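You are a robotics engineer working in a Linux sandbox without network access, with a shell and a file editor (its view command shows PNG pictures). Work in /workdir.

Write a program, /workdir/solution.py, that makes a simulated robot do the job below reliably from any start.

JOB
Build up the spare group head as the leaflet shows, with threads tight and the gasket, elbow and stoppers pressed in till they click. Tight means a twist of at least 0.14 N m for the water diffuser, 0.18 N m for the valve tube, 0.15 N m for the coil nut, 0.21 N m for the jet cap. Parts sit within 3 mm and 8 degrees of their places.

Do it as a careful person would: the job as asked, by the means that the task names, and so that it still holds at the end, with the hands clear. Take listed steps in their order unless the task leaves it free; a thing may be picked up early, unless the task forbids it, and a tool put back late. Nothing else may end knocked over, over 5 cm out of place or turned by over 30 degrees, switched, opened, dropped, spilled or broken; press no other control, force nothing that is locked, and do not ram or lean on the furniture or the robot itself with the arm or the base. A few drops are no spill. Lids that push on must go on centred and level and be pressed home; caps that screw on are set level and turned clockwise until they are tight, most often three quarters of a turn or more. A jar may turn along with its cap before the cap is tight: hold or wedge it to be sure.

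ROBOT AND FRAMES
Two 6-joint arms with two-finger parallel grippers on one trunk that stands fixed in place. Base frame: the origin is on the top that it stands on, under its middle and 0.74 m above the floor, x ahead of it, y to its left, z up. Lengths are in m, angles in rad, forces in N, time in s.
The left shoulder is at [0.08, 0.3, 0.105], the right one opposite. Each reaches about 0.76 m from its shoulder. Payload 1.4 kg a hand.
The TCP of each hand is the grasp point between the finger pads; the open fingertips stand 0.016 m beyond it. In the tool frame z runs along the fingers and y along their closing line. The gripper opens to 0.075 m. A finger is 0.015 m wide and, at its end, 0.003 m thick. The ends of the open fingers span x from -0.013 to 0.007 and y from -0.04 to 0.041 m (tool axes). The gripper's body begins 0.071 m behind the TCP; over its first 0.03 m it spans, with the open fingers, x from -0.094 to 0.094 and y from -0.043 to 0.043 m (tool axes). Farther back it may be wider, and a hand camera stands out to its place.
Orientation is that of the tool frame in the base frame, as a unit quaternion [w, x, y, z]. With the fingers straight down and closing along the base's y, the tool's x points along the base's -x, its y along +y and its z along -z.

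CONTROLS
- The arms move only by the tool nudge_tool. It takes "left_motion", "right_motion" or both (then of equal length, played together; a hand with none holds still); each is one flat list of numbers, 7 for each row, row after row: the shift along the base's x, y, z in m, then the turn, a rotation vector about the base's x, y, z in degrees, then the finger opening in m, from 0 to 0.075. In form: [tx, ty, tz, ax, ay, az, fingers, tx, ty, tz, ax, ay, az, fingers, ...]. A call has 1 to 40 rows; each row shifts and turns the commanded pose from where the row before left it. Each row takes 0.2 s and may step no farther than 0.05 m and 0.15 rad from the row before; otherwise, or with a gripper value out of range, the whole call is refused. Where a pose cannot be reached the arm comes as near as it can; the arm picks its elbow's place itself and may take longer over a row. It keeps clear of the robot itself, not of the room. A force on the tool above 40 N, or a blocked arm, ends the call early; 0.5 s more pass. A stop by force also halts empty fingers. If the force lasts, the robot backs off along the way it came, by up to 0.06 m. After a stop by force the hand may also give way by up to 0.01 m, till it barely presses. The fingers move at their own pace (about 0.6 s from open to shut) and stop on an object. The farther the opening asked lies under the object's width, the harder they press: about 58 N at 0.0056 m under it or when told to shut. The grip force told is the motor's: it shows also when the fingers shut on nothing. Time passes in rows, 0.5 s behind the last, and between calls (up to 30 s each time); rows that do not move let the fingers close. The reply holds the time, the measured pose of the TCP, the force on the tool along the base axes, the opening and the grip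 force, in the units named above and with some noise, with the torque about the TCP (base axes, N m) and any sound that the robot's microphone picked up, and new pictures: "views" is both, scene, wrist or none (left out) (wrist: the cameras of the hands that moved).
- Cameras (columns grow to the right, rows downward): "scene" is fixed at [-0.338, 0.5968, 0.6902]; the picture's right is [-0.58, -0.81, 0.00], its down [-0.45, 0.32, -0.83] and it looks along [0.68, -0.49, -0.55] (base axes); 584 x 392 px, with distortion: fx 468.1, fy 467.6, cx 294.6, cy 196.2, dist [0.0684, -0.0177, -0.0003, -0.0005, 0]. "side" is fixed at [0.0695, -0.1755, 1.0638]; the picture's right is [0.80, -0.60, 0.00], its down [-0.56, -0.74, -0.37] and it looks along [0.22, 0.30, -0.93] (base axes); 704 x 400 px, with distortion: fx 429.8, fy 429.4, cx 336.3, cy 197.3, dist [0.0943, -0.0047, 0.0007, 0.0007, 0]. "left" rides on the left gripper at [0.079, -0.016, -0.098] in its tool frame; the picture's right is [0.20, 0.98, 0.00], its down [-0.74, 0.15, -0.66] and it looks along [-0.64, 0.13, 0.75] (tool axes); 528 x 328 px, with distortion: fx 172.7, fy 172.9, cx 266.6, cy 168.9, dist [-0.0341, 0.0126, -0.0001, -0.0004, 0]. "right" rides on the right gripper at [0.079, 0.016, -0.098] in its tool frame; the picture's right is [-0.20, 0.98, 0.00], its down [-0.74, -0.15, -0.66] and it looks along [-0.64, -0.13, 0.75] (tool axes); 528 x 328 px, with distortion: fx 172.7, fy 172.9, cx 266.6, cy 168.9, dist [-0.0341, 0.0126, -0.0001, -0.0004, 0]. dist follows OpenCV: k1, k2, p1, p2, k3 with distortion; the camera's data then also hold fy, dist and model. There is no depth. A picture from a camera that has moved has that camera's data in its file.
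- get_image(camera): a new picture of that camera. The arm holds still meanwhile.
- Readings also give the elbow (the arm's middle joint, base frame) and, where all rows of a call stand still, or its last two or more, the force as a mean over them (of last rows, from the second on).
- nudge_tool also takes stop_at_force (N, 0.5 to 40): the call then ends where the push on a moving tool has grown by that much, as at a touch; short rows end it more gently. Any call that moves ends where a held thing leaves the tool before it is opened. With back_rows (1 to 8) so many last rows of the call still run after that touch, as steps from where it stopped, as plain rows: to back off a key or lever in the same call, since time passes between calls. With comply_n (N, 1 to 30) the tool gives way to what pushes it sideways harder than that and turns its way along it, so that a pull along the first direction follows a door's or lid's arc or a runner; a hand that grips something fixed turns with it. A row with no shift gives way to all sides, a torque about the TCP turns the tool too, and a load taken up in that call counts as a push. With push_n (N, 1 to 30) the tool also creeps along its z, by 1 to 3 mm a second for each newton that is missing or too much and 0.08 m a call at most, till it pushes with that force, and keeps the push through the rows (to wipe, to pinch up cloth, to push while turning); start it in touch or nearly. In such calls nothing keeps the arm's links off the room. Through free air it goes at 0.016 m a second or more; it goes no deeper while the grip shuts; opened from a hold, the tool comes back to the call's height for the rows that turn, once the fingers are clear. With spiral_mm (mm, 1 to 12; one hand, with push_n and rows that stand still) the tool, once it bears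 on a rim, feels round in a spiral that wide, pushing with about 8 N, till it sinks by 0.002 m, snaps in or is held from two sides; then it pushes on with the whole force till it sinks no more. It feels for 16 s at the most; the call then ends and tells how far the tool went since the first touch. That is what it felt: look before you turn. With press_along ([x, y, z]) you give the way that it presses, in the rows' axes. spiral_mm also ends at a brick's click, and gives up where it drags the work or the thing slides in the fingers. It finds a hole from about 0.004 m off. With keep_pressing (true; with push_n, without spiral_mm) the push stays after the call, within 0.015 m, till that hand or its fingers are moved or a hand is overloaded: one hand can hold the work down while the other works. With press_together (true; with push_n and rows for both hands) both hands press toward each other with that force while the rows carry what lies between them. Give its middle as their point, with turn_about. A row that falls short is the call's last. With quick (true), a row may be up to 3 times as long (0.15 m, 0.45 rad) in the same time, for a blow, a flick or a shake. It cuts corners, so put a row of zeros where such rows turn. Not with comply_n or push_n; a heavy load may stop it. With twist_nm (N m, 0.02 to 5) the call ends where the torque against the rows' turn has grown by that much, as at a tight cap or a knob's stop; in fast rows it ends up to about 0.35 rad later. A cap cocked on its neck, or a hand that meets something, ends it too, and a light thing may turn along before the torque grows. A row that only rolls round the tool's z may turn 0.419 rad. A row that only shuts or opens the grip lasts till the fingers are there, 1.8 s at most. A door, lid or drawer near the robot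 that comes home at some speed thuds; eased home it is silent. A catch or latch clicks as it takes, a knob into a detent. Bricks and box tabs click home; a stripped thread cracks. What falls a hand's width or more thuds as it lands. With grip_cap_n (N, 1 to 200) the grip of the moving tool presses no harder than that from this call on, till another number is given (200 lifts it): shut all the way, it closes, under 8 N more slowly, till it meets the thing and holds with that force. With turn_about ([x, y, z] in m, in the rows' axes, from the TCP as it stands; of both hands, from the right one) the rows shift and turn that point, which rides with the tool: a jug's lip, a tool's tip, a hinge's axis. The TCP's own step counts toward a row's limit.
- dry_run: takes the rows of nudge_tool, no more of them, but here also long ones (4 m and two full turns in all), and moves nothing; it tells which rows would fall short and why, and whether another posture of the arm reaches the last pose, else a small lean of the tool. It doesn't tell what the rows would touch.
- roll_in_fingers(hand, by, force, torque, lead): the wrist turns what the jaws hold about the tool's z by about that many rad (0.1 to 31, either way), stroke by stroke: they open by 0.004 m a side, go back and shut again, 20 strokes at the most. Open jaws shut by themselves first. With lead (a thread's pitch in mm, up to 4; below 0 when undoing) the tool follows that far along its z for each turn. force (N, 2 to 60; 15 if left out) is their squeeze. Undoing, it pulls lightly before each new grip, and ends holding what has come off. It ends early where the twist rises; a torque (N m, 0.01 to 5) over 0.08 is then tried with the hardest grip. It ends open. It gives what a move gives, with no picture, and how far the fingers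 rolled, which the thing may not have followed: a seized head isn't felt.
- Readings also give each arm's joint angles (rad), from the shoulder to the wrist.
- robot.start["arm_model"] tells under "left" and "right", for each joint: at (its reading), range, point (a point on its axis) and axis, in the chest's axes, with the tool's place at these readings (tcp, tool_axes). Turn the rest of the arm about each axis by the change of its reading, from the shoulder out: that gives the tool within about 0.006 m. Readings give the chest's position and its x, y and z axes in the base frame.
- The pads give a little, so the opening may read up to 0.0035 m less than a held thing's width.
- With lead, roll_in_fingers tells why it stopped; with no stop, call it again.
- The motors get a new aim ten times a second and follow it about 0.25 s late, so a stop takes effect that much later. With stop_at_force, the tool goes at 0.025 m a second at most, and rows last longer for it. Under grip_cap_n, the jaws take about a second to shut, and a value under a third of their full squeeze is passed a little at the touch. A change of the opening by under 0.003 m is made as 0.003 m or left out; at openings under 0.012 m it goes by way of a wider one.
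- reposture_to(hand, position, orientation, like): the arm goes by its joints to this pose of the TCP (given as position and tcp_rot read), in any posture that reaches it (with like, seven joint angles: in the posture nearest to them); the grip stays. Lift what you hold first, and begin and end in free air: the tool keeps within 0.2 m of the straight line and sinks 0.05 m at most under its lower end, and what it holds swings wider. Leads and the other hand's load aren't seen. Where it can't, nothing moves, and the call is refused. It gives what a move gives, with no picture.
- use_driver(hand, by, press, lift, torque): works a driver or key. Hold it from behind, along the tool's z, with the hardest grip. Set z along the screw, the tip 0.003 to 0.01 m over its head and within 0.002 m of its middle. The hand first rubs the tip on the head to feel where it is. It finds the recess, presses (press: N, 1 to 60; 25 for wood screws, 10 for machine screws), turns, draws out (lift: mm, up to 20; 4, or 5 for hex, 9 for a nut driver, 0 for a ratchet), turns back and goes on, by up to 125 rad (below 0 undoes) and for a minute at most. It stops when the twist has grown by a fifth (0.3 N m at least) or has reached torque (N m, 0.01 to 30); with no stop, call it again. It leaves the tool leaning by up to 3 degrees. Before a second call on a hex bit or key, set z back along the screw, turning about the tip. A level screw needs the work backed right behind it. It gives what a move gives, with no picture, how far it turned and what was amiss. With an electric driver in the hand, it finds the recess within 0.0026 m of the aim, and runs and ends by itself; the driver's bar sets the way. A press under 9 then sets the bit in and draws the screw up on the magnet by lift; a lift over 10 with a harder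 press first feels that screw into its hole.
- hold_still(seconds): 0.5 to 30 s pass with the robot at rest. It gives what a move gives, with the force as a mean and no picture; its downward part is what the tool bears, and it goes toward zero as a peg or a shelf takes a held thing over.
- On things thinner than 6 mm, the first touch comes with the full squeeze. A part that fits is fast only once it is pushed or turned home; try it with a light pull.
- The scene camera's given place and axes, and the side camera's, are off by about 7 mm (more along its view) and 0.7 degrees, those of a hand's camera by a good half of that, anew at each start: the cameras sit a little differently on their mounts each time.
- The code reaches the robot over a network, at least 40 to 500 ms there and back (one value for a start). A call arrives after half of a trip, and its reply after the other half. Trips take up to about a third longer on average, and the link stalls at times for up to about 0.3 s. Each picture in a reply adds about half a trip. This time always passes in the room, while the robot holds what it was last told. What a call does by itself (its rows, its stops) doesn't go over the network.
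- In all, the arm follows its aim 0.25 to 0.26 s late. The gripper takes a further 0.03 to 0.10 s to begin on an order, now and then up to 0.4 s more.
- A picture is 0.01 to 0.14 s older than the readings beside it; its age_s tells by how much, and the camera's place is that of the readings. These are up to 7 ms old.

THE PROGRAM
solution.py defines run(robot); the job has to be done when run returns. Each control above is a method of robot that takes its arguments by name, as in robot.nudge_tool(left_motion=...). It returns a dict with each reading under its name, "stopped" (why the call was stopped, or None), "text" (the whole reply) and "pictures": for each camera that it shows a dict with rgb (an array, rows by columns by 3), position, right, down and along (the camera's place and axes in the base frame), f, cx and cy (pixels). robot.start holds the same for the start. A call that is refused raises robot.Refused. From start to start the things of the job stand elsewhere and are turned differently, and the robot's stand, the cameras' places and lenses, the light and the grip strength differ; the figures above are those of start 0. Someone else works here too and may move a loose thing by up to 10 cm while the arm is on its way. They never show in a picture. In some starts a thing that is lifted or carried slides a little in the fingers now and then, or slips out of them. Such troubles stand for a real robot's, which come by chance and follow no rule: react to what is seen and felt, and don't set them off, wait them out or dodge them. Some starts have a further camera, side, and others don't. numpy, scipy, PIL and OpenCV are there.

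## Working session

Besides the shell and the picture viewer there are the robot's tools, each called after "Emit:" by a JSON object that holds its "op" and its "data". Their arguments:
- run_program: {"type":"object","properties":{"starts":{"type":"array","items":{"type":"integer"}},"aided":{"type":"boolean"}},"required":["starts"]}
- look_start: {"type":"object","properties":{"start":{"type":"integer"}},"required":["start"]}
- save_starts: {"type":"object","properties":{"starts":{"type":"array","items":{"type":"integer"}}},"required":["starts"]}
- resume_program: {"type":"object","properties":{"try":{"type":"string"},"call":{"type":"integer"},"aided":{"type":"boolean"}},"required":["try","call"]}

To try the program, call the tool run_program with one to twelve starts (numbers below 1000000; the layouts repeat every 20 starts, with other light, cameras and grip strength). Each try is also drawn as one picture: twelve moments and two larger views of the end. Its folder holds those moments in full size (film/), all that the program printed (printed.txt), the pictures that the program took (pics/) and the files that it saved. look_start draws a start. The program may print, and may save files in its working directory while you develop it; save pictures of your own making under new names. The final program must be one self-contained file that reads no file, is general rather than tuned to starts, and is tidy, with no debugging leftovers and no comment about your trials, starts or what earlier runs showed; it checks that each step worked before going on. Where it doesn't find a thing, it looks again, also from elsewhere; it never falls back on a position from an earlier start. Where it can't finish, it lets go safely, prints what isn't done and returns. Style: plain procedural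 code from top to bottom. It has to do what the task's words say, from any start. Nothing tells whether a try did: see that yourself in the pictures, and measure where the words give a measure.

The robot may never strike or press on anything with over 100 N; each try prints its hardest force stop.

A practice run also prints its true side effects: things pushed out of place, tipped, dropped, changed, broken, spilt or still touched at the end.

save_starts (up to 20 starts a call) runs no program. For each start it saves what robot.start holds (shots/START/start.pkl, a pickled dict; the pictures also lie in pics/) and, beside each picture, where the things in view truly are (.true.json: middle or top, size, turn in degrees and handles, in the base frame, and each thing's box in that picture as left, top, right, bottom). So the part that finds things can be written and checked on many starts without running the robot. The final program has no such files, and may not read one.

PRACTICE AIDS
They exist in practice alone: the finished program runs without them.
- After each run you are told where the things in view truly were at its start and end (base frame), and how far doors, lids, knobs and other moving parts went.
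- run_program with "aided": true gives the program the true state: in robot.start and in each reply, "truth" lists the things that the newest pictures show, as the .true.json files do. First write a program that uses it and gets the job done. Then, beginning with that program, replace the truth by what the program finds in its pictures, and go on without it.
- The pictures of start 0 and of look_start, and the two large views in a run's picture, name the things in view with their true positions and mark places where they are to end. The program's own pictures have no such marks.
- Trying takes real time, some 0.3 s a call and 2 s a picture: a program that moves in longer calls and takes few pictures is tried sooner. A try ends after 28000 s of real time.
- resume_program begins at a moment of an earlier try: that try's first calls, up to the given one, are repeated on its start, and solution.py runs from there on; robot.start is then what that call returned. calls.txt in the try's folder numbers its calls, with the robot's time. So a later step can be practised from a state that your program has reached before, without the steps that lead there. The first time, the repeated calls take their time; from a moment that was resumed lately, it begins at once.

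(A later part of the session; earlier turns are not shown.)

```bash
cd /workdir; cat dev/src/d_pictures.py dev/src/e_room.py
```

```text
# ---------------------------------------------------------------- pictures

def new_view(hand, reply):
    picture = reply["pictures"][hand.name]
    view = SimpleNamespace(
        hand=hand, pose=read_pose(hand), angles=read_angles(hand), width=opening(hand),
        focal=np.array([picture["f"], picture["fy"]]), centre=np.array([picture["cx"], picture["cy"]]),
        lens=np.array(picture["dist"]), image=(255 * (picture["rgb"] / 255) ** 0.7).astype("f4"), blockers=[])
    view.grain = grain_of(view.image)
    aim_view(view)
    return view


def place_view(view):
    view.mount = view.hand.camera @ twist(job.state[view.hand.mount])
    view.tool = true_pose(view.hand, view.pose, view.angles)
    view.camera = view.tool @ view.mount


def aim_view(view):
    """Places the picture's camera by the present calibration, and finds the gripper and the table in it."""
    place_view(view)
    mask = np.zeros(view.image.shape[:2], "u1")
    hulls = [np.add(hull, [0, view.width / 2, 0]) * [1, side, 1] for hull in FINGER_HULLS for side in (1, -1)]
    for hull in hulls + [GRIPPER_HULL]:
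        corners = pixels(view, moved(inv(view.mount), hull))
        cv2.fillConvexPoly(mask, cv2.convexHull(np.round(corners).astype("i4")), 1)
    mask[:2], mask[-2:], mask[:, :2], mask[:, -2:] = 1, 1, 1, 1
    view.free = cv2.dilate(mask, np.ones((3, 3), "u1")) == 0
    if view.hand.tint is not None:
        tint = chroma(cv2.GaussianBlur(view.image, (0, 0), 0.7)) - view.hand.tint
        view.table = (150 * np.clip(1.2 - norm(tint, axis=2) / 0.17, 0, 1)).astype("f4")


def look(hand, *goals, rest=2, **options):
    return new_view(hand, move(hand, *goals, rest=rest, views="wrist", **options))


def grain_of(image):
    """A map of the picture's edges: the direction doubled as a complex number, the size up to one."""
    smooth = cv2.GaussianBlur(image, (0, 0), 0.6)
    across, down = (cv2.Scharr(smooth, cv2.CV_32F, k, 1 - k, scale=1 / 32) for k in (1, 0))
    energy = (across ** 2 + down ** 2).sum(2)
    floor = 9 + 3 * np.median(energy)
    return ((across + 1j * down) ** 2).sum(2) / (cv2.dilate(energy, np.ones((3, 3))) + floor)


def pixels(view, points):
    """Where points, given in the camera's frame, show in the picture."""
    depth = np.maximum(points[..., 2], 1e-3 + 0.2 * np.hypot(points[..., 0], points[..., 1]))
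    x, y = points[..., 0] / depth, points[..., 1] / depth
    square = np.minimum(x * x + y * y, 6)
    k1, k2, p1, p2, k3 = view.lens
    gain = 1 + square * (k1 + square * (k2 + square * k3))
    bent = np.stack([x * gain + 2 * p1 * x * y + p2 * (square + 2 * x * x),
                     y * gain + p1 * (square + 2 * y * y) + 2 * p2 * x * y], -1)
    return np.clip(bent * view.focal + view.centre, -3000, 3000)


def project(view, points):
    return pixels(view, moved(inv(view.camera), points))


def sample(image, spots, how=cv2.INTER_LINEAR):
    flat = np.asarray(spots, "f4").reshape(-1, 2)
    rows = np.resize(flat, (len(flat) // 1024 + 1, 1024, 2))
    found = cv2.remap(image, rows, None, how, borderMode=cv2.BORDER_REPLICATE)
    return found.reshape(-1, *image.shape[2:])[:len(flat)].reshape(*spots.shape[:-1], *image.shape[2:])


def nearest(image, spots):
    index = np.clip(spots + 0.5, 0, np.array(image.shape[1::-1]) - 1).astype(int)
    return image[index[..., 1], index[..., 0]]


def outline(view, shape, pose, spacing=2):
    """The shape's edges that the camera can see, as points and directions in the shape's frame."""
    eye = (inv(pose) @ view.camera)[:3, 3]
    step = max(0.8, spacing * norm(eye) / view.focal[0])
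    edges = np.vstack([piece for solid in shape for piece in solid_edges(solid, eye, step)])
    edges = edges[~hidden(shape, eye, edges[:, :3])]
    return edges[visible(view, moved(pose, edges[:, :3]), shape)]


def visible(view, points, own=None):
    """Which of the points none of the picture's blockers hides, apart from their own shape."""
    flat = points.reshape(-1, 3)
    clear = np.ones(len(flat), bool)
    for shape, pose in view.blockers:
        if shape is not own:
            clear &= ~hidden(shape, (inv(pose) @ view.camera)[:3, 3], moved(inv(pose), flat), 1)
    return clear.reshape(points.shape[:-1])


def trace(view, edges, into_camera):
    """The edge points' pixels and their normals in the picture."""
    points = edges[:, :3] @ np.swapaxes(into_camera[..., :3, :3], -1, -2) + into_camera[..., None, :3, 3]
    spots = pixels(view, points)
    along = pixels(view, points + 0.2 * edges[:, 3:] @ np.swapaxes(into_camera[..., :3, :3], -1, -2)) - spots
    along /= norm(along, axis=-1, keepdims=True) + 1e-9
    return points, spots, along[..., ::-1] * [-1, 1]


def agreement(view, edges, into_camera, free):
    """For each pose, how well the picture's edges agree with these, summed, and how many are in view."""
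    _, spots, normals = trace(view, edges, into_camera)
    seen = nearest(free, spots)
    grain = sample(view.grain.view("f4").reshape(*free.shape, 2), spots)
    doubled = normals[..., 0] ** 2 - normals[..., 1] ** 2, 2 * normals[..., 0] * normals[..., 1]
    return (seen * (grain[..., 0] * doubled[0] + grain[..., 1] * doubled[1])).sum(-1), seen.sum(-1)


def silhouette(view, shape, pose):
    """Where the shape's first solid borders on the table, as the camera sees it: points on the table."""
    eye, solid = (inv(pose) @ view.camera)[:3, 3], shape[0]
    top = eye[:2] + (solid.corners - eye[:2]) * eye[2] / (eye[2] - solid.high)
    foot = solid.corners - np.sign(solid.corners) * (TAPER if shape is TRAY else 0)
    hull = cv2.convexHull(np.vstack([top, foot]).astype("f4"))[:, 0]
    step = 3 * norm(eye) / view.focal[0]
    edges = np.vstack([line([*a, 0], [*b, 0], step) for a, b in zip(np.roll(hull, 1, 0), hull) if norm(a - b) > 2])
    return edges[~hidden(shape[1:], eye, edges[:, :3], 2) & visible(view, moved(pose, edges[:, :3]))]


def edge_equations(view, image, edges, into_camera, reach, free):
    """Normal equations for a twist of the shape that lays its edges on the nearest ones in the image, and the
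    number of edge points that found one. In an image of one channel only edges that rise outward count."""
    points, spots, normals = trace(view, edges, into_camera)
    seen = nearest(free, spots)
    edges, points, spots, normals = edges[seen], points[seen], spots[seen], normals[seen]
    if len(edges) < 3:
        return np.zeros((6, 6)), np.zeros(6), 0, 0
    offsets = np.arange(-reach - 1, reach + 1.1, 0.5)
    across = spots[:, None] + normals[:, None] * offsets[:, None]
    profile = sum(sample(image, across + k * normals[:, None, ::-1] * [-1, 1], cv2.INTER_CUBIC)
                  for k in (-0.7, 0, 0.7)) / 3
    slope = profile[:, 2:] - profile[:, :-2]
    slope = norm(slope, axis=2) if image.ndim == 3 else np.maximum(slope, 0)
    before, here, after, offsets = slope[:, :-2], slope[:, 1:-1], slope[:, 2:], offsets[2:-2]
    merit = (here > before) * (here >= after) * np.minimum(here, 60) ** 0.5 * np.exp(-(offsets / reach) ** 2)
    best = np.arange(len(edges)), merit.argmax(1)
    bend = np.minimum(before[best] - 2 * here[best] + after[best], -1e-6)
    miss = offsets[best[1]] + np.clip(0.25 * (before[best] - after[best]) / bend, -0.5, 0.5)
    weight = (merit[best] > 0) * np.clip((here[best] - 3) / 20, 0, 1) / (1 + (4 * miss / reach) ** 2) / 0.7 ** 2
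    pull = np.stack([((pixels(view, points + 0.1 * axis) - spots) * normals).sum(1) / 0.1
                     for axis in into_camera[:3, :3].T], 1)
    slopes = np.c_[pull, np.cross(edges[:, :3], pull)]
    return slopes.T @ (slopes * weight[:, None]), slopes.T @ (weight * miss), weight.sum() * 0.7 ** 2, len(edges)


def by_edges(view, shape, pose, reach):
    return edge_equations(view, view.image, outline(view, shape, pose), inv(view.camera) @ pose, reach, view.free)


def by_colour(view, shape, pose, reach):
    return edge_equations(view, view.table, silhouette(view, shape, pose), inv(view.camera) @ pose, reach, view.free)


def fit(views, shape, guess, doubt, reaches=(3, 2, 2, 1.5, 1.5), start=None, method=by_edges):
    """Lays a shape on the pictures. Returns its pose, the covariance and how well the edges agree."""
    pose, belief = guess if start is None else start, inv(doubt)
    for reach in reaches:
        square, pull = belief.copy(), -belief @ untwist(inv(guess) @ pose)
        for view in views:
            more = method(view, shape, pose, reach)
            square, pull = square + more[0], pull + more[1]
        pose = pose @ twist(np.linalg.solve(square, pull))
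    if method is by_edges:
        total, count = np.ravel(scores(views, shape, pose, [pose]))
    else:
        total, count = more[2:]
    return SimpleNamespace(pose=pose, doubt=inv(square), total=total, count=count, match=total / (count + 10))


def scores(views, shape, typical, poses, spacing=2):
    """The agreement and the count of edge points for many poses that look much like the typical one."""
    total, count = np.zeros(len(poses)), np.zeros(len(poses))
    for view in views:
        edges = outline(view, shape, typical, spacing)
        for first in range(0, len(poses) * (len(edges) > 0), 500):
            more = agreement(view, edges, inv(view.camera) @ np.array(poses[first:first + 500]), view.free)
            total[first:first + 500] += more[0]
            count[first:first + 500] += more[1]
    return total, count


def seek(views, shape, guess, xs, ys, yaws=(0,), zs=(0,), spacing=2):
    """The best of a grid of poses around the guess."""
    poses = [guess @ at(*offset) for offset in grid(xs, ys, zs, yaws)]
    total, count = scores(views, shape, guess, poses, spacing)
    return poses[np.argmax(total / np.sqrt(count + 10))]


def span(half, step):
    return step * np.arange(-round(half / step), round(half / step) + 1)


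# ---------------------------------------------------------------- calibration

BODIES = {"head": slice(32, 35), "left tray": slice(35, 38), "right tray": slice(38, 41)}
JITTER = spread(0.6, 0.6, 0.6, 0.27, 0.27, 0.22)


def start_calibration():
    arm = np.r_[np.radians([1, 1, 1, 1.5, 1.5, 2]), 1.5, 1.5, 2.5, 3, 2.7, 2.7, 4.5, np.radians([0.3] * 3)]
    job.state, job.doubt = np.zeros(41), np.diag(np.r_[arm, arm, np.ones(9)] ** 2)
    drift = arm * np.r_[[0.03] * 10, np.zeros(6)]
    job.drift = np.diag(np.r_[drift, drift, [0.1, 0.1, 0.0005] * 3] ** 2)


def body_pose(body):
    x, y, yaw = job.state[BODIES[body]]
    return at(x, y, 0, np.degrees(yaw))


def put_body(body, pose, sigma, angle):
    """Sets a body's place afresh, with this doubt in mm and degrees."""
    rows = BODIES[body]
    job.state[rows] = *pose[:2, 3], np.radians(yaw_of(pose))
    job.doubt[rows], job.doubt[:, rows] = 0, 0
    job.doubt[rows, rows] = np.diag([sigma, sigma, np.radians(angle)]) ** 2


def learn(slopes, prior, change, posterior):
    """Takes a fitted twist, whose prior was that of the state plus noise, into the state."""
    gain = job.doubt @ slopes.T @ inv(prior)
    job.state = job.state + gain @ change
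    job.doubt = job.doubt - gain @ (prior - posterior) @ gain.T


def finger_edges(hand, width):
    pieces = []
    for side in (1, -1):
        for start, end in FINGER_EDGES[:2 if side == -hand.side and width < 70 else 3]:
            edges = line(np.add(start, [0, width / 2, 0]), np.add(end, [0, width / 2, 0]), 2.5)
            pieces.append(edges * [1, side, 1, 1, side, 1])
    return np.vstack(pieces)


def calibrate_mount(hand, views):
    """Finds where the camera sits on the gripper, from the outline of the fingers."""
    everywhere = np.ones_like(views[0].free)
    mounts = np.array([hand.camera @ at(*offset) for offset in grid(span(9, 1), span(9, 1), span(14, 2))])
    merit = sum(agreement(view, finger_edges(hand, view.width)[::3], inv(mounts), everywhere)[0] for view in views)
    mount, belief = mounts[merit.argmax()], inv(spread(2.7, 2.7, 4.5, 0.3, 0.3, 0.3))
    for reach in (3, 2, 2, 1.5, 1.5, 1.5):
        square, pull, across = belief.copy(), -belief @ untwist(inv(hand.camera) @ mount), -carry_twist(mount)
        for view in views:
            more = edge_equations(view, view.image, finger_edges(hand, view.width), inv(mount), reach, everywhere)
            square += across.T @ more[0] @ across * 2 / len(views)
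            pull += across.T @ more[1] * 2 / len(views)
        mount = mount @ twist(np.linalg.solve(square, pull))
    job.state[hand.mount] = untwist(inv(hand.camera) @ mount)
    job.doubt[hand.mount, hand.mount] = inv(square) + spread(0.2, 0.2, 0.3, 0.02, 0.02, 0.02)


def body_doubt(view, body):
    """How the body's pose, as it appears in the picture, depends on the state, and its covariance besides."""
    hand, into = view.hand, inv(body_pose(body))
    slopes = np.zeros((6, len(job.state)))
    joints = chain(hand, view.angles + job.state[hand.errors][:6])[1]
    slopes[:, hand.errors] = -carry_twist(into) @ np.c_[joints, np.eye(6, 3), np.r_[view.tool[:3, 2], 0, 0, 0]]
    slopes[:, hand.mount] = -carry_twist(into @ view.camera)
    slopes[:2, BODIES[body]], slopes[5, BODIES[body]] = into[:2, :3] * [1, 1, 0], [0, 0, 1]
    noise = carry_twist(into @ view.tool)
    return slopes, noise @ JITTER @ noise.T


def locate(view, body):
    """Fits a body in one picture, near where it is believed to be."""
    place_view(view)
    slopes, noise = body_doubt(view, body)
    believed, prior = body_pose(body), slopes @ job.doubt @ slopes.T + 2 * noise
    found = fit([view], body_shape(body), believed, prior, (8, 5, 3, 2), method=by_colour)
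    if body == "head":
        shifted = seek([view], built(), believed, span(8, 2), span(8, 2), span(1, 1), span(4, 2), 4)
        fits = [fit([view], built(), believed, prior, start=start) for start in (believed, found.pose, shifted)]
        found = max(fits, key=lambda one: one.total)
    found.slopes, found.prior, found.change = slopes, prior, untwist(inv(believed) @ found.pose)
    OBSERVED(view, body, found, found.change, found.change @ inv(prior) @ found.change)  #dev
    if found.change @ inv(prior) @ found.change > 100:
        found.match = 0
    return found


def observe(view, body, found=None):
    """Learns from a body in one picture. Returns the shift from where things near it are believed to be to where this
    camera sees them, or None if the body is not there."""
    found = found or locate(view, body)
    if found.match < 0.2:
        return None
    seen = inv(view.camera) @ found.pose
    learn(found.slopes, found.prior, found.change, found.doubt)
    job.doubt = job.doubt + job.drift
    place_view(view)
    return view.camera @ seen @ inv(body_pose(body))

# ---------------------------------------------------------------- the room
# Obstacles are kept as a map of heights. job.ground holds the furniture; the head, the trays and the parts are
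# drawn on it, and the map is widened by three margins: for the fingertips, the fingers and the rest of the hand.

CELL, CORNER, CELLS = 2, np.array([-200, -800]), (800, 420)
MARGINS = np.array([2, 5, 11])


def cells(points):
    return (np.asarray(points)[..., :2] - CORNER) / CELL


def rim_points(solid):
    corners = circle(solid.middle, solid.radius, 0, 5)[:, :2] if solid.corners is None else solid.corners
    return out_of_solid(solid, np.array([[*corner, z] for corner in corners for z in (solid.low, solid.high)]))


def built():
    """The head's shape with the parts that are on it."""
    return HEAD + job.added


def loose(*without):
    """The shapes and poses of the parts that lie about."""
    return [(SHAPES[part.name], part.pose) for part in job.parts
            if part.pose is not None and not any(part is other for other in without)]


def rims():
    return [(RIM, body_pose(body)) for body in ("left tray", "right tray")]


def partner(hand):
    return job.hands[hand is job.hands[0]]


def map_room(hand, *without, least=0):
    """Draws the map afresh for this hand, without these parts."""
    heights = np.zeros(CELLS, "f4")
    for body in ("left tray", "right tray"):
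        rim = np.round(cells(moved(body_pose(body), rim_points(TRAY[0])[::2]) * 0.98 + body_pose(body)[:3, 3] * 0.02))
        cv2.fillConvexPoly(heights, rim.astype("i4"), FLOOR)
        cv2.polylines(heights, [rim.astype("i4")], True, TRAY[0].high, 2)
    things = [(built(), body_pose("head")), (ROBOT, at()), (PARKED, at(*parking(partner(hand))[:2, 3]))]
    solids = [moved(pose, rim_points(solid)) for shape, pose in things + loose(*without) for solid in shape]
    for points in sorted(solids, key=lambda points: points[:, 2].max()):
        cv2.fillConvexPoly(heights, cv2.convexHull(np.round(cells(points)).astype("i4")), points[:, 2].max())
    heights = np.maximum(np.maximum(heights, least), job.ground)
    job.heights = np.array([cv2.dilate(heights, round_kernel(2 * margin)) + margin - 2 for margin in MARGINS])


def round_kernel(size):
    return cv2.getStructuringElement(cv2.MORPH_ELLIPSE, (int(size) // CELL | 1,) * 2)


def hand_points(hand, width):
    """Points all over the hand, in the tool's frame, each with the number of its margin."""
    points = []
    for z in (15, 11, 8, 2, -4, -12, -20, -30, -40, -50, -62):
        front, back = np.interp(z, [-66, -36, 7, 15], [-92, -47, -7.5, -2]), np.interp(z, [10, 15], [7.5, 2])
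        thick = np.interp(z, [-62, -16, 16], [27, 7.6, 3.3])
        points += [[x, side * (width / 2 + y), z, z < -4] for side in (1, -1)
                   for x in np.linspace(front, back, 3 - int(front) // 20)
                   for y in (0, np.interp(x, [front, max(front + 1, -8)], [3 + max(0, -z - 40), thick]))]
    body = grid(np.linspace(-94, 10, 6), np.linspace(-1, 1, 5) * max(43, width / 2 + 28), [-68, -104], [2])
    camera = grid([60, 80, 100], np.array([-23, 0, 23]) - 16 * hand.side, [-88, -128], [2])
    return np.vstack([points, body, camera])


def clearance(hand, poses, width, least_margin=0, load=None):
    """How well the hand, the wrist and the load keep clear of the map and of the arm itself in each of these poses."""
    points = hand_points(hand, width)
    if load is not None:
        points = np.vstack([points, np.c_[load, np.zeros(len(load))]])
    angles, wrist = arm_shape(hand, poses)
    places = np.hstack([points[:, :3] @ np.swapaxes(poses[:, :3, :3], 1, 2) + poses[:, None, :3, 3], wrist])
    margin = np.r_[np.maximum(points[:, 3], least_margin), [2] * len(WRIST_HULL)].astype(int)
    index = np.clip(cells(places) + 0.5, 0, np.array(CELLS[::-1]) - 1).astype(int)
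    return np.minimum((places[..., 2] - job.heights[margin, index[..., 1], index[..., 0]]).min(1), own_room(hand, poses, angles))


def load_points(hand):
    if hand.held is not None:
        return moved(hand.held.grip, np.vstack([rim_points(solid) for solid in SHAPES[hand.held.name]]))


def polar(hand, radius, swing, z, lean):
    return posture([*hand.base + radius * rotation([0, 0, np.radians(swing)])[:2, 0], z], swing, lean)


def waypoints(hand, ends):
    """Poses to stop at on a way: above its ends, there also drawn in and turned straight, and all round the arm's base."""
    stops = [polar(hand, radius, hand.side * swing, z, lean) for swing in range(-80, 61, 20)
             for radius, z, lean in ((200, 130, 0), (280, 120, 10), (360, 110, 15), (440, 110, 20), (520, 110, 30),
                                     (240, 190, 20), (320, 180, 25), (400, 180, 25), (480, 170, 30))]
    for end, (inward, rise) in itertools.product(ends, [(0, 12), (0, 25), (0, 50), (0, 80), (0, 120),
                                                        (40, 10), (40, 40), (90, 25), (90, 70)]):
        radial = bearing(end[:2, 3] - hand.base)
        place = end[:3, 3] + moved(at(yaw=radial), [-inward, 0, rise])
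        stops += [frame(end[:3, :3], place), posture(place, yaw_of(end)), posture(place, radial, 15)]
    return np.array(stops)


def route(hand, goal, width, margin):
    """The shortest way to the goal that keeps clear of everything, as a list of stops; None if there is none."""
    ends, load = np.array([where(hand), goal]), load_points(hand)
    room, stops = clearance(hand, ends, width, margin, load), waypoints(hand, ends)
    stops = np.vstack([ends, stops[(reach_margin(hand, stops) > 2) & (clearance(hand, stops, width, margin, load) > 0)]])

    @functools.cache
    def passable(first, second):
        poses, least = np.array(glide(hand, stops[first], stops[second], 8)), 0
        for end in {first, second} & {0, 1}:
            least = np.minimum(least, (room[end] - 3) * (norm(poses[:, :2, 3] - ends[end, :2, 3], axis=1) < 6))
        return (clearance(hand, poses, width, margin, load) >= least).all()

    places = np.c_[stops[:, :3, 3], 60 * stops[:, :2, 0]]
    apart = norm(places[:, None] - places, axis=2) + 30
    for _ in range(3000):
        following, way = dijkstra(apart, False, 1, return_predecessors=True)[1], [0]
        while following[way[-1]] >= 0:
            way.append(following[way[-1]])
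        blocked = next((leg for leg in zip(way, way[1:]) if not passable(*leg)), None)
        if blocked is None:
            return list(stops[way[1:]]) or None
        apart[blocked] = apart[blocked[::-1]] = 0
    return None


def parking(hand):
    return polar(hand, 240, 45 * hand.side, 170, 10)


def parked(hand):
    return norm(where(hand)[:3, 3] - parking(hand)[:3, 3]) < 30


def way_to(hand, goal, width):
    """The stops of a clear way to the goal, high above everything if that can be; None if there is no way."""
    for least, margin in ((32, 2), (0, 1)):
        map_room(hand, hand.held, least=least)
        stops = route(hand, goal, width, margin)
        if stops:
            return stops
    return None


def travel(hand, goal, width=None, alone=False, **options):
    """Takes the hand to the goal by a clear way, after parking the other one."""
    if not alone:
        park(partner(hand))
    poses, stops = [where(hand)], way_to(hand, goal, max(width or 0, opening(hand)))
    if stops is None:
        raise Trouble("there is no clear way for the %s arm" % hand.name)
    for stop in stops:
        poses += glide(hand, poses[-1], stop, 28) + [stop]
    note_sag(hand)
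    reply = move(hand, *poses[1:-1], pace=48, roll=20, width=width, **options)
    if (np.abs(offset(hand)) > MOST_SAG).any():
        hand.aim, hand.sag = read_pose(hand), np.zeros(6)
    return reply


def park(hand):
    if not parked(hand):
        travel(hand, parking(hand), alone=True)


def strain(hand, poses, width, rise):
    """How awkward each tool pose is, with the way down to it from this height; inf where it is impossible."""
    cost = np.zeros(len(poses))
    for height in np.linspace(0, rise, 2 + int(rise / 20)):
        lifted = at(z=height) @ poses
        margin, room = reach_margin(hand, lifted), clearance(hand, lifted, width)
        spare = clearance(hand, at(z=8) @ lifted, width + 6, 1)
        cost = np.maximum(cost, np.where((margin > 1.5) & (room > 0), 0, np.inf)
                          + np.maximum(7 - margin, 0) + np.clip(5 - spare, 0, 20) / 3)
    cost += 4 * (clearance(hand, at(x=25) @ poses, width) < -150)
    for pose in hand.balked:
        cost += 20 * (norm((poses - pose)[:, :3] * [100, 100, 100, 1], axis=(1, 2)) < 70)
    angles = np.degrees(arm_shape(hand, poses)[0])
    lean = np.degrees(np.arccos(np.clip(-poses[:, 2, 2], -1, 1)))
    return cost + np.abs(angles[:, 4]) / 15 + (angles[:, 5] / 60) ** 2 + lean / 16 + (lean / 14) ** 2
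```

```bash
cd /workdir; sed -n 1,300p dev/src/g_handling.py
```

```text
# ---------------------------------------------------------------- planning a carry

TOPPLE = 112


def lies(part):
    return abs(part.pose[2, 2]) < 0.7


def upturned(part):
    return part.pose[2, 2] <= -0.7


def is_thin(part):
    return height_of(part.name) < 4


def leans_for(part):
    """The angles between the fingers and the part's axis that are worth trying."""
    if upturned(part):
        return [side * lean for side in (1, -1) for lean in (140, 146, 152)]
    if lies(part):
        return [side * lean for side in (1, -1) for lean in (45, 50, 55, 60, 65, 70, 80, 90, 100, 115, 130)]
    return [0, 5, 10, 15, 20, 25, 30, 35, 40, -10, -20]


def grips(part, lean, lift, rolls=(0,)):
    """The tool's poses, in the part's frame, in which it may hold the part; rolled round its axis if it lies."""
    how, headings = part.how, np.arange(0, 360, 10)
    if lies(part):
        headings = bearing(part.pose[2, :2]) + np.add.outer([0, 180], rolls).ravel()
    elif how.turn == 180:
        headings = np.add.outer([90, 270], span(30, 15)).ravel()
    elif how.turn:
        headings = np.arange(0, 360, how.turn) + 90
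    return np.array([posture([0, 0, how.hold], heading, lean) @ at(0, aside, how.depth - TIP - lift)
                     for heading in headings for aside in {how.aside, -how.aside}])


def pick_strain(hand, part, poses):
    return strain(hand, poses, min(75, part.how.width + 9), 30)


def place_strain(hand, part, poses, rise):
    return strain(hand, at(z=4) @ poses, part.how.width + 5, rise)


def pick_costs(hand, part):
    """For each lean of the tool, the grips with which the hand can take the part, and their costs."""
    choices = []
    for lean in leans_for(part):
        for lift in (0, 1.5, 3, 4.5):
            holds = grips(part, lean, lift, span(24, 8))
            cost = pick_strain(hand, part, part.pose @ holds) + 2 * lift
            if part.how.keyed:
                cost += np.abs([wrap(yaw_of(hold) - 90, part.how.turn) for hold in holds]) / 4
            usable = np.flatnonzero(np.isfinite(cost)) if part.how.keyed else np.argsort(cost)[:1]
            choices += [(cost[index], holds[index]) for index in usable if np.isfinite(cost[index])]
            if np.isfinite(cost.min()):
                break
    return sorted(choices, key=lambda choice: choice[0])


def tipped_under(name, tilt, hold):
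    """A part's pose on a level top, tipped by this angle and spun so that the grip is above it."""
    return resting(name, tilt) @ at(yaw=-bearing(hold[:2, 2]))


def plan_carry(part, targets, rise, onward=0):
    """The least awkward way to take the part to one of the targets, coming down on it from this height.
    An upturned part is tipped only so far that it falls on its side there."""
    best = SimpleNamespace(cost=np.inf)
    for hand in job.hands:
        map_room(hand, part)
        for pick, hold in pick_costs(hand, part):
            if pick < best.cost:
                ends = targets @ inv(on_its_side(part.name)) @ tipped_under(part.name, TOPPLE, hold) if upturned(part) else targets
                cost = pick + place_strain(hand, part, ends @ hold, rise) + onward
                if cost.min() < best.cost:
                    best = SimpleNamespace(cost=cost.min(), hand=hand, hold=hold, target=ends[cost.argmin()])
    return best


def seats(part):
    """The poses in which the fingers may leave the part on the head."""
    how = part.how
    return np.array([body_pose("head") @ how.seat @ at(z=how.drop, yaw=yaw) for yaw in range(0, 1 if how.keyed else 360, 10)])


def approach_of(how):
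    """From how high above the place where it is let go a part is brought down on the head."""
    return how.entry - how.seat[2, 3] - how.drop + 3


def resting_places(part, level):
    """Poses on the bare table, well clear of everything, for a part that rests at the origin in the level pose."""
    map_room(job.hands[0], part)
    places = grid(np.arange(150, 420, 25), np.arange(-300, 301, 25), [0])
    room = cv2.distanceTransform(((job.heights[0] == 0) & job.bare).astype("u1"), cv2.DIST_L2, 3) * CELL
    places = places[nearest(room, cells(places)) > girth_of(part.name) + 18]
    return np.array([at(*place, yaw) @ level for place in places for yaw in range(0, 360, 20)]).reshape(-1, 4, 4)


def plan_relay(part):
    """A carry to a place on the table from which the part can then be fitted."""
    middle = middle_of(part)
    level = on_its_side(part.name) if upturned(part) else at(-middle[0], -middle[1], -support(middle)) @ part.pose
    later, poses = SimpleNamespace(how=part.how, pose=level), resting_places(part, level)
    onward = np.full(len(poses), np.inf)
    for hand, lean in itertools.product(job.hands if len(poses) else [], leans_for(later)):
        map_room(hand, part)
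        for hold in grips(later, lean, 3 if is_thin(part) else 1.5)[:None if lies(later) or part.how.keyed else 1]:
            fitting = place_strain(hand, part, seats(part) @ hold, approach_of(part.how) + 8).min()
            if fitting < np.inf:
                onward = np.minimum(onward, fitting + pick_strain(hand, part, poses @ hold))
    plan = plan_carry(part, poses[onward < np.inf], 30, onward[onward < np.inf]) if np.isfinite(onward).any() else None
    if plan is None or plan.cost == np.inf:
        part.pose = None
        raise Trouble("neither arm can bring the %s to the head" % part.name)
    return plan


# ---------------------------------------------------------------- picking up and putting down

def refit(view, part, guess):
    """Fits a resting part in a close picture; it may have shifted and turned."""
    view.blockers = loose(part) + rims()
    found = polish([view], part.name, guess, 4)
    if found.match < 0.35:
        farther = polish([view], part.name, guess, 10)
        found = farther if farther.match > found.match + 0.15 else found
    found.turn = np.degrees(untwist(found.pose @ inv(guess))[5])
    found.pose = at(*found.pose[:3, 3], found.turn) @ frame(guess[:3, :3], 0)
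    return found


def sight_part(view, part):
    """Fits a resting part at the height at which the same picture shows the tray or the head."""
    body = max(BODIES, key=lambda body: in_sight(view, body))
    view.blockers = loose(part)
    shift = observe(view, body) if in_sight(view, body) > 0.1 else None
    place = part.pose[:3, 3]
    return refit(view, part, part.pose if shift is None else at(*moved(shift, place) - place) @ part.pose)


def vote_yaw(view, part, pose):
    """Adds this picture's say on how a keyed part is turned to that of the earlier ones. Returns the correction."""
    yaws, shifts = span(12, 1), [at(*shift) for shift in grid(span(1, 0.5), span(1, 0.5))]
    for index, yaw in enumerate(yaws):
        turned = pose @ at(yaw=yaw)
        total, count = scores([view], SHAPES[part.name], turned, turned @ shifts, 1)
        part.votes[index] += (total - count / 10).max()
    best = yaws[part.votes.argmax()]
    part.votes = np.roll(part.votes, -best)
    return at(yaw=best)


def tips_over_foot(part, tool, width):
    """How far the fingertips are above the part's lowest point."""
    tips = [[x, side * width / 2, z] for x, z in ((0, TIP), (7, 10), (-7, 7.4)) for side in (1, -1)]
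    return moved(tool, tips)[:, 2].min() - min(moved(part.pose, rim_points(solid))[:, 2].min() for solid in SHAPES[part.name])


def feel_top(hand, part, hold):
    """Stands the open fingertips on the top beside a low part, which tells its true height, and centres them on it."""
    for again in range(3):
        if again:
            move(hand, raised(part.pose @ hold, 5), pace=6)
            settle(hand, raised(part.pose @ hold, 5), 0.7, 3)
        lower(hand, raised(part.pose @ hold, -12), 4, 7.5)
        view = look(hand)
        part.pose = raised(part.pose, tips_over_foot(part, view.tool, view.width))
        found = refit(view, part, part.pose)
        DEBUG(view, part, found, "feel")  #dev
        part.pose = found.pose if found.match > 0.2 else part.pose
        if norm((part.pose @ hold - view.tool)[:2, 3]) < 1.5 + again / 2:
            break


def holds_part(hand, part):
    return part.how.width - 5 < opening(hand) < part.how.width * 1.16 + 2


def pick_up(hand, part, hold):
    """Takes the part. Returns False without touching it if it lies otherwise than the grip was planned for."""
    how = part.how
    travel(hand, raised(part.pose @ hold, 32), min(75, how.width + 12))
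    note_sag(hand)
    view = look(hand, raised(part.pose @ hold, 32), pace=8)
    found = sight_part(view, part)
    DEBUG(view, part, found, "pick")  #dev
    trusted, part.seen_closely = part.seen_closely, False
    if found.match < 0.2 and not trusted:
        part.pose = None
        raise Trouble("the %s is not where it was" % part.name)
    shifted = norm(found.pose[:3, 3] - part.pose[:3, 3])
    part.pose = found.pose if found.match > 0.1 else part.pose
    if found.match > 0.2 and (abs(found.turn) > 15 or shifted > 9):
        return False
    if how.keyed:
        part.votes = np.zeros(25)
        part.pose = part.pose @ vote_yaw(view, part, part.pose)
    goal = raised(part.pose @ hold, -part.deeper)
    settle(hand, raised(goal, 12), 0.7, 3)
    on_peg = is_thin(part) and part.pose[2, 3] > support(middle_of(part)) + 6
    if tips_over_foot(part, goal, how.width) < 4 and not on_peg and (is_thin(part) or tilt_of(part.pose) > 45):
        feel_top(hand, part, hold)
    else:
        move(hand, goal, pace=5)
        settle(hand, goal, 0.7, 3)
    view = look(hand, width=0, rest=8, grip_cap_n=how.squeeze)
    note("  gripped", job.robot.n, round(opening(hand), 1), job.reply[hand.name + "_grasp_force"], (where(hand)[:3, 3] - goal[:3, 3]).round(1))  #dev
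    if not holds_part(hand, part):
        part.deeper = min(part.deeper + 1.5, 3) * on_peg
        part.pose = part.pose if part.deeper else None
        raise Trouble("the fingers missed the %s" % part.name)
    guess = view.tool @ at(0, (inv(hold) - inv(view.tool) @ part.pose)[1, 3], 0) @ inv(view.tool) @ part.pose
    if how.keyed:
        guess = guess @ vote_yaw(view, part, guess)
    held = carry_twist(inv(guess) @ frame(view.tool[:3, :3], guess[:3, 3]))
    found = fit([view], SHAPES[part.name], guess, held @ spread(0.8, 0.2, 0.3, 0.2, 0.5, (4 if how.turn == 60 else 0.5)) @ held.T)
    DEBUG(view, part, found, "low")  #dev
    hand.held, part.grip, part.pose, part.handled = part, inv(view.tool) @ found.pose, None, True
    part.askew = False
    view = new_view(hand, withdraw(hand, 32, rest=2, views="wrist"))
    if found.match < 0.2:
        part.grip = inv(view.tool) @ best_shift(view, part, view.tool @ part.grip, span(5, 0.5))
    see_load(hand, view)
    return True


def best_shift(view, part, pose, aheads, slides=()):
    """The pose of a gripped part, shifted along the pads or down them if the picture clearly shows it there."""
    ahead = at(yaw=yaw_of(view.tool))[:3, 0]
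    shifts = [way * ahead for way in np.r_[0, aheads]] + [[0, 0, -slide] for slide in slides]
    total, count = scores([view], SHAPES[part.name], pose, [at(*shift) @ pose for shift in shifts])
    merits = total / (count + 10)
    DEBUG(view, part, SimpleNamespace(pose=pose, match=merits[0], count=count[0]), "%s %s:%.2f" % ("held" if len(slides) else "shut", np.round([np.dot(shifts[merits.argmax()], ahead), shifts[merits.argmax()][2]], 1), merits.max()))  #dev
    return at(*shifts[merits.argmax()]) @ pose if merits.max() > max(0.25, merits[0] + 0.1) else pose


def see_load(hand, view):
    """Checks that the part is still in the fingers, and follows it if it sits otherwise in them than believed."""
    part = hand.held
    if not holds_part(hand, part):
        raise Trouble("the %s has slipped out" % part.name)
    pose = best_shift(view, part, view.tool @ part.grip, np.arange(-1.5, 3.6, 0.5), np.arange(2, 12, 0.5))
    part.grip = inv(view.tool) @ (pose @ vote_yaw(view, part, pose) if part.how.keyed else pose)


def see_tilt(hand, view):
    """Checks that a ring has not tipped in the fingers."""
    part = hand.held
    middle, tilts = at(*moved(part.grip, [0, 0, part.how.hold])), span(63, 9)
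    holds = [middle @ twist([0, 0, 0, 0, np.radians(tilt), 0]) @ inv(middle) @ part.grip for tilt in tilts]
    view.blockers = [([solid for solid in built() if solid.radius < 11], body_pose("head"))]
    merits = [fit([view], SHAPES[part.name], view.tool @ hold, spread(1, 1, 1, 1, 1, 0.01)).match for hold in holds]
    note("  tilts", np.round(merits, 2), true_local(part.name))  #dev
    if abs(tilts[np.argmax(merits)]) > 25 and max(merits) > merits[len(tilts) // 2] + 0.1:
        part.grip, part.askew = holds[np.argmax(merits)], True
        raise Trouble("the %s has tipped in the fingers" % part.name)


def release(hand, by=8):
    """Takes the strain off and opens the fingers; a little higher up if they have no room to open."""
    part, width = hand.held, opening(hand)
    for again in range(3):
        if again:
            play(hand, [], 0, rest=4)
        relax(hand)
        if again:
            settle(hand, raised(where(hand), 3.5), 1, 3)
        part.pose, hand.held = where(hand) @ part.grip, None
        part.last = middle_of(part)
        play(hand, [], min(75, width + by), rest=3)
        note("  open", job.robot.n, round(opening(hand) - width, 1), true_local(part.name))  #dev
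        if opening(hand) > width + 4 or part.clicked:
            break


def put_down(hand, pose):
    part = hand.held
    see_load(hand, new_view(hand, travel(hand, raised(pose, 32) @ inv(part.grip), rest=2, views="wrist")))
    settle(hand, raised(pose, 12) @ inv(part.grip), 1, 3)
    lower(hand, raised(pose, -5) @ inv(part.grip))
    release(hand, 20)
    part.pose = at(*part.pose[:2, 3] - pose[:2, 3]) @ pose if tilt_of(pose) < 30 else None
    withdraw(hand, 35)


def set_aside(hand):
    """Puts the held part down on the table, upright if the arm can manage that."""
    part, hold = hand.held, inv(hand.held.grip)
    for tilt in (0, 90, TOPPLE, 180):
        level = SimpleNamespace(name=part.name, pose=tipped_under(part.name, tilt, hold))
        poses = resting_places(part, raised(level.pose, max(0, -tips_over_foot(level, level.pose @ hold, opening(hand)))))
        map_room(hand, part)
        cost = place_strain(hand, part, poses @ hold, 30) + norm(poses[:, :3, 3] - where(hand)[:3, 3], axis=1) / 50
```

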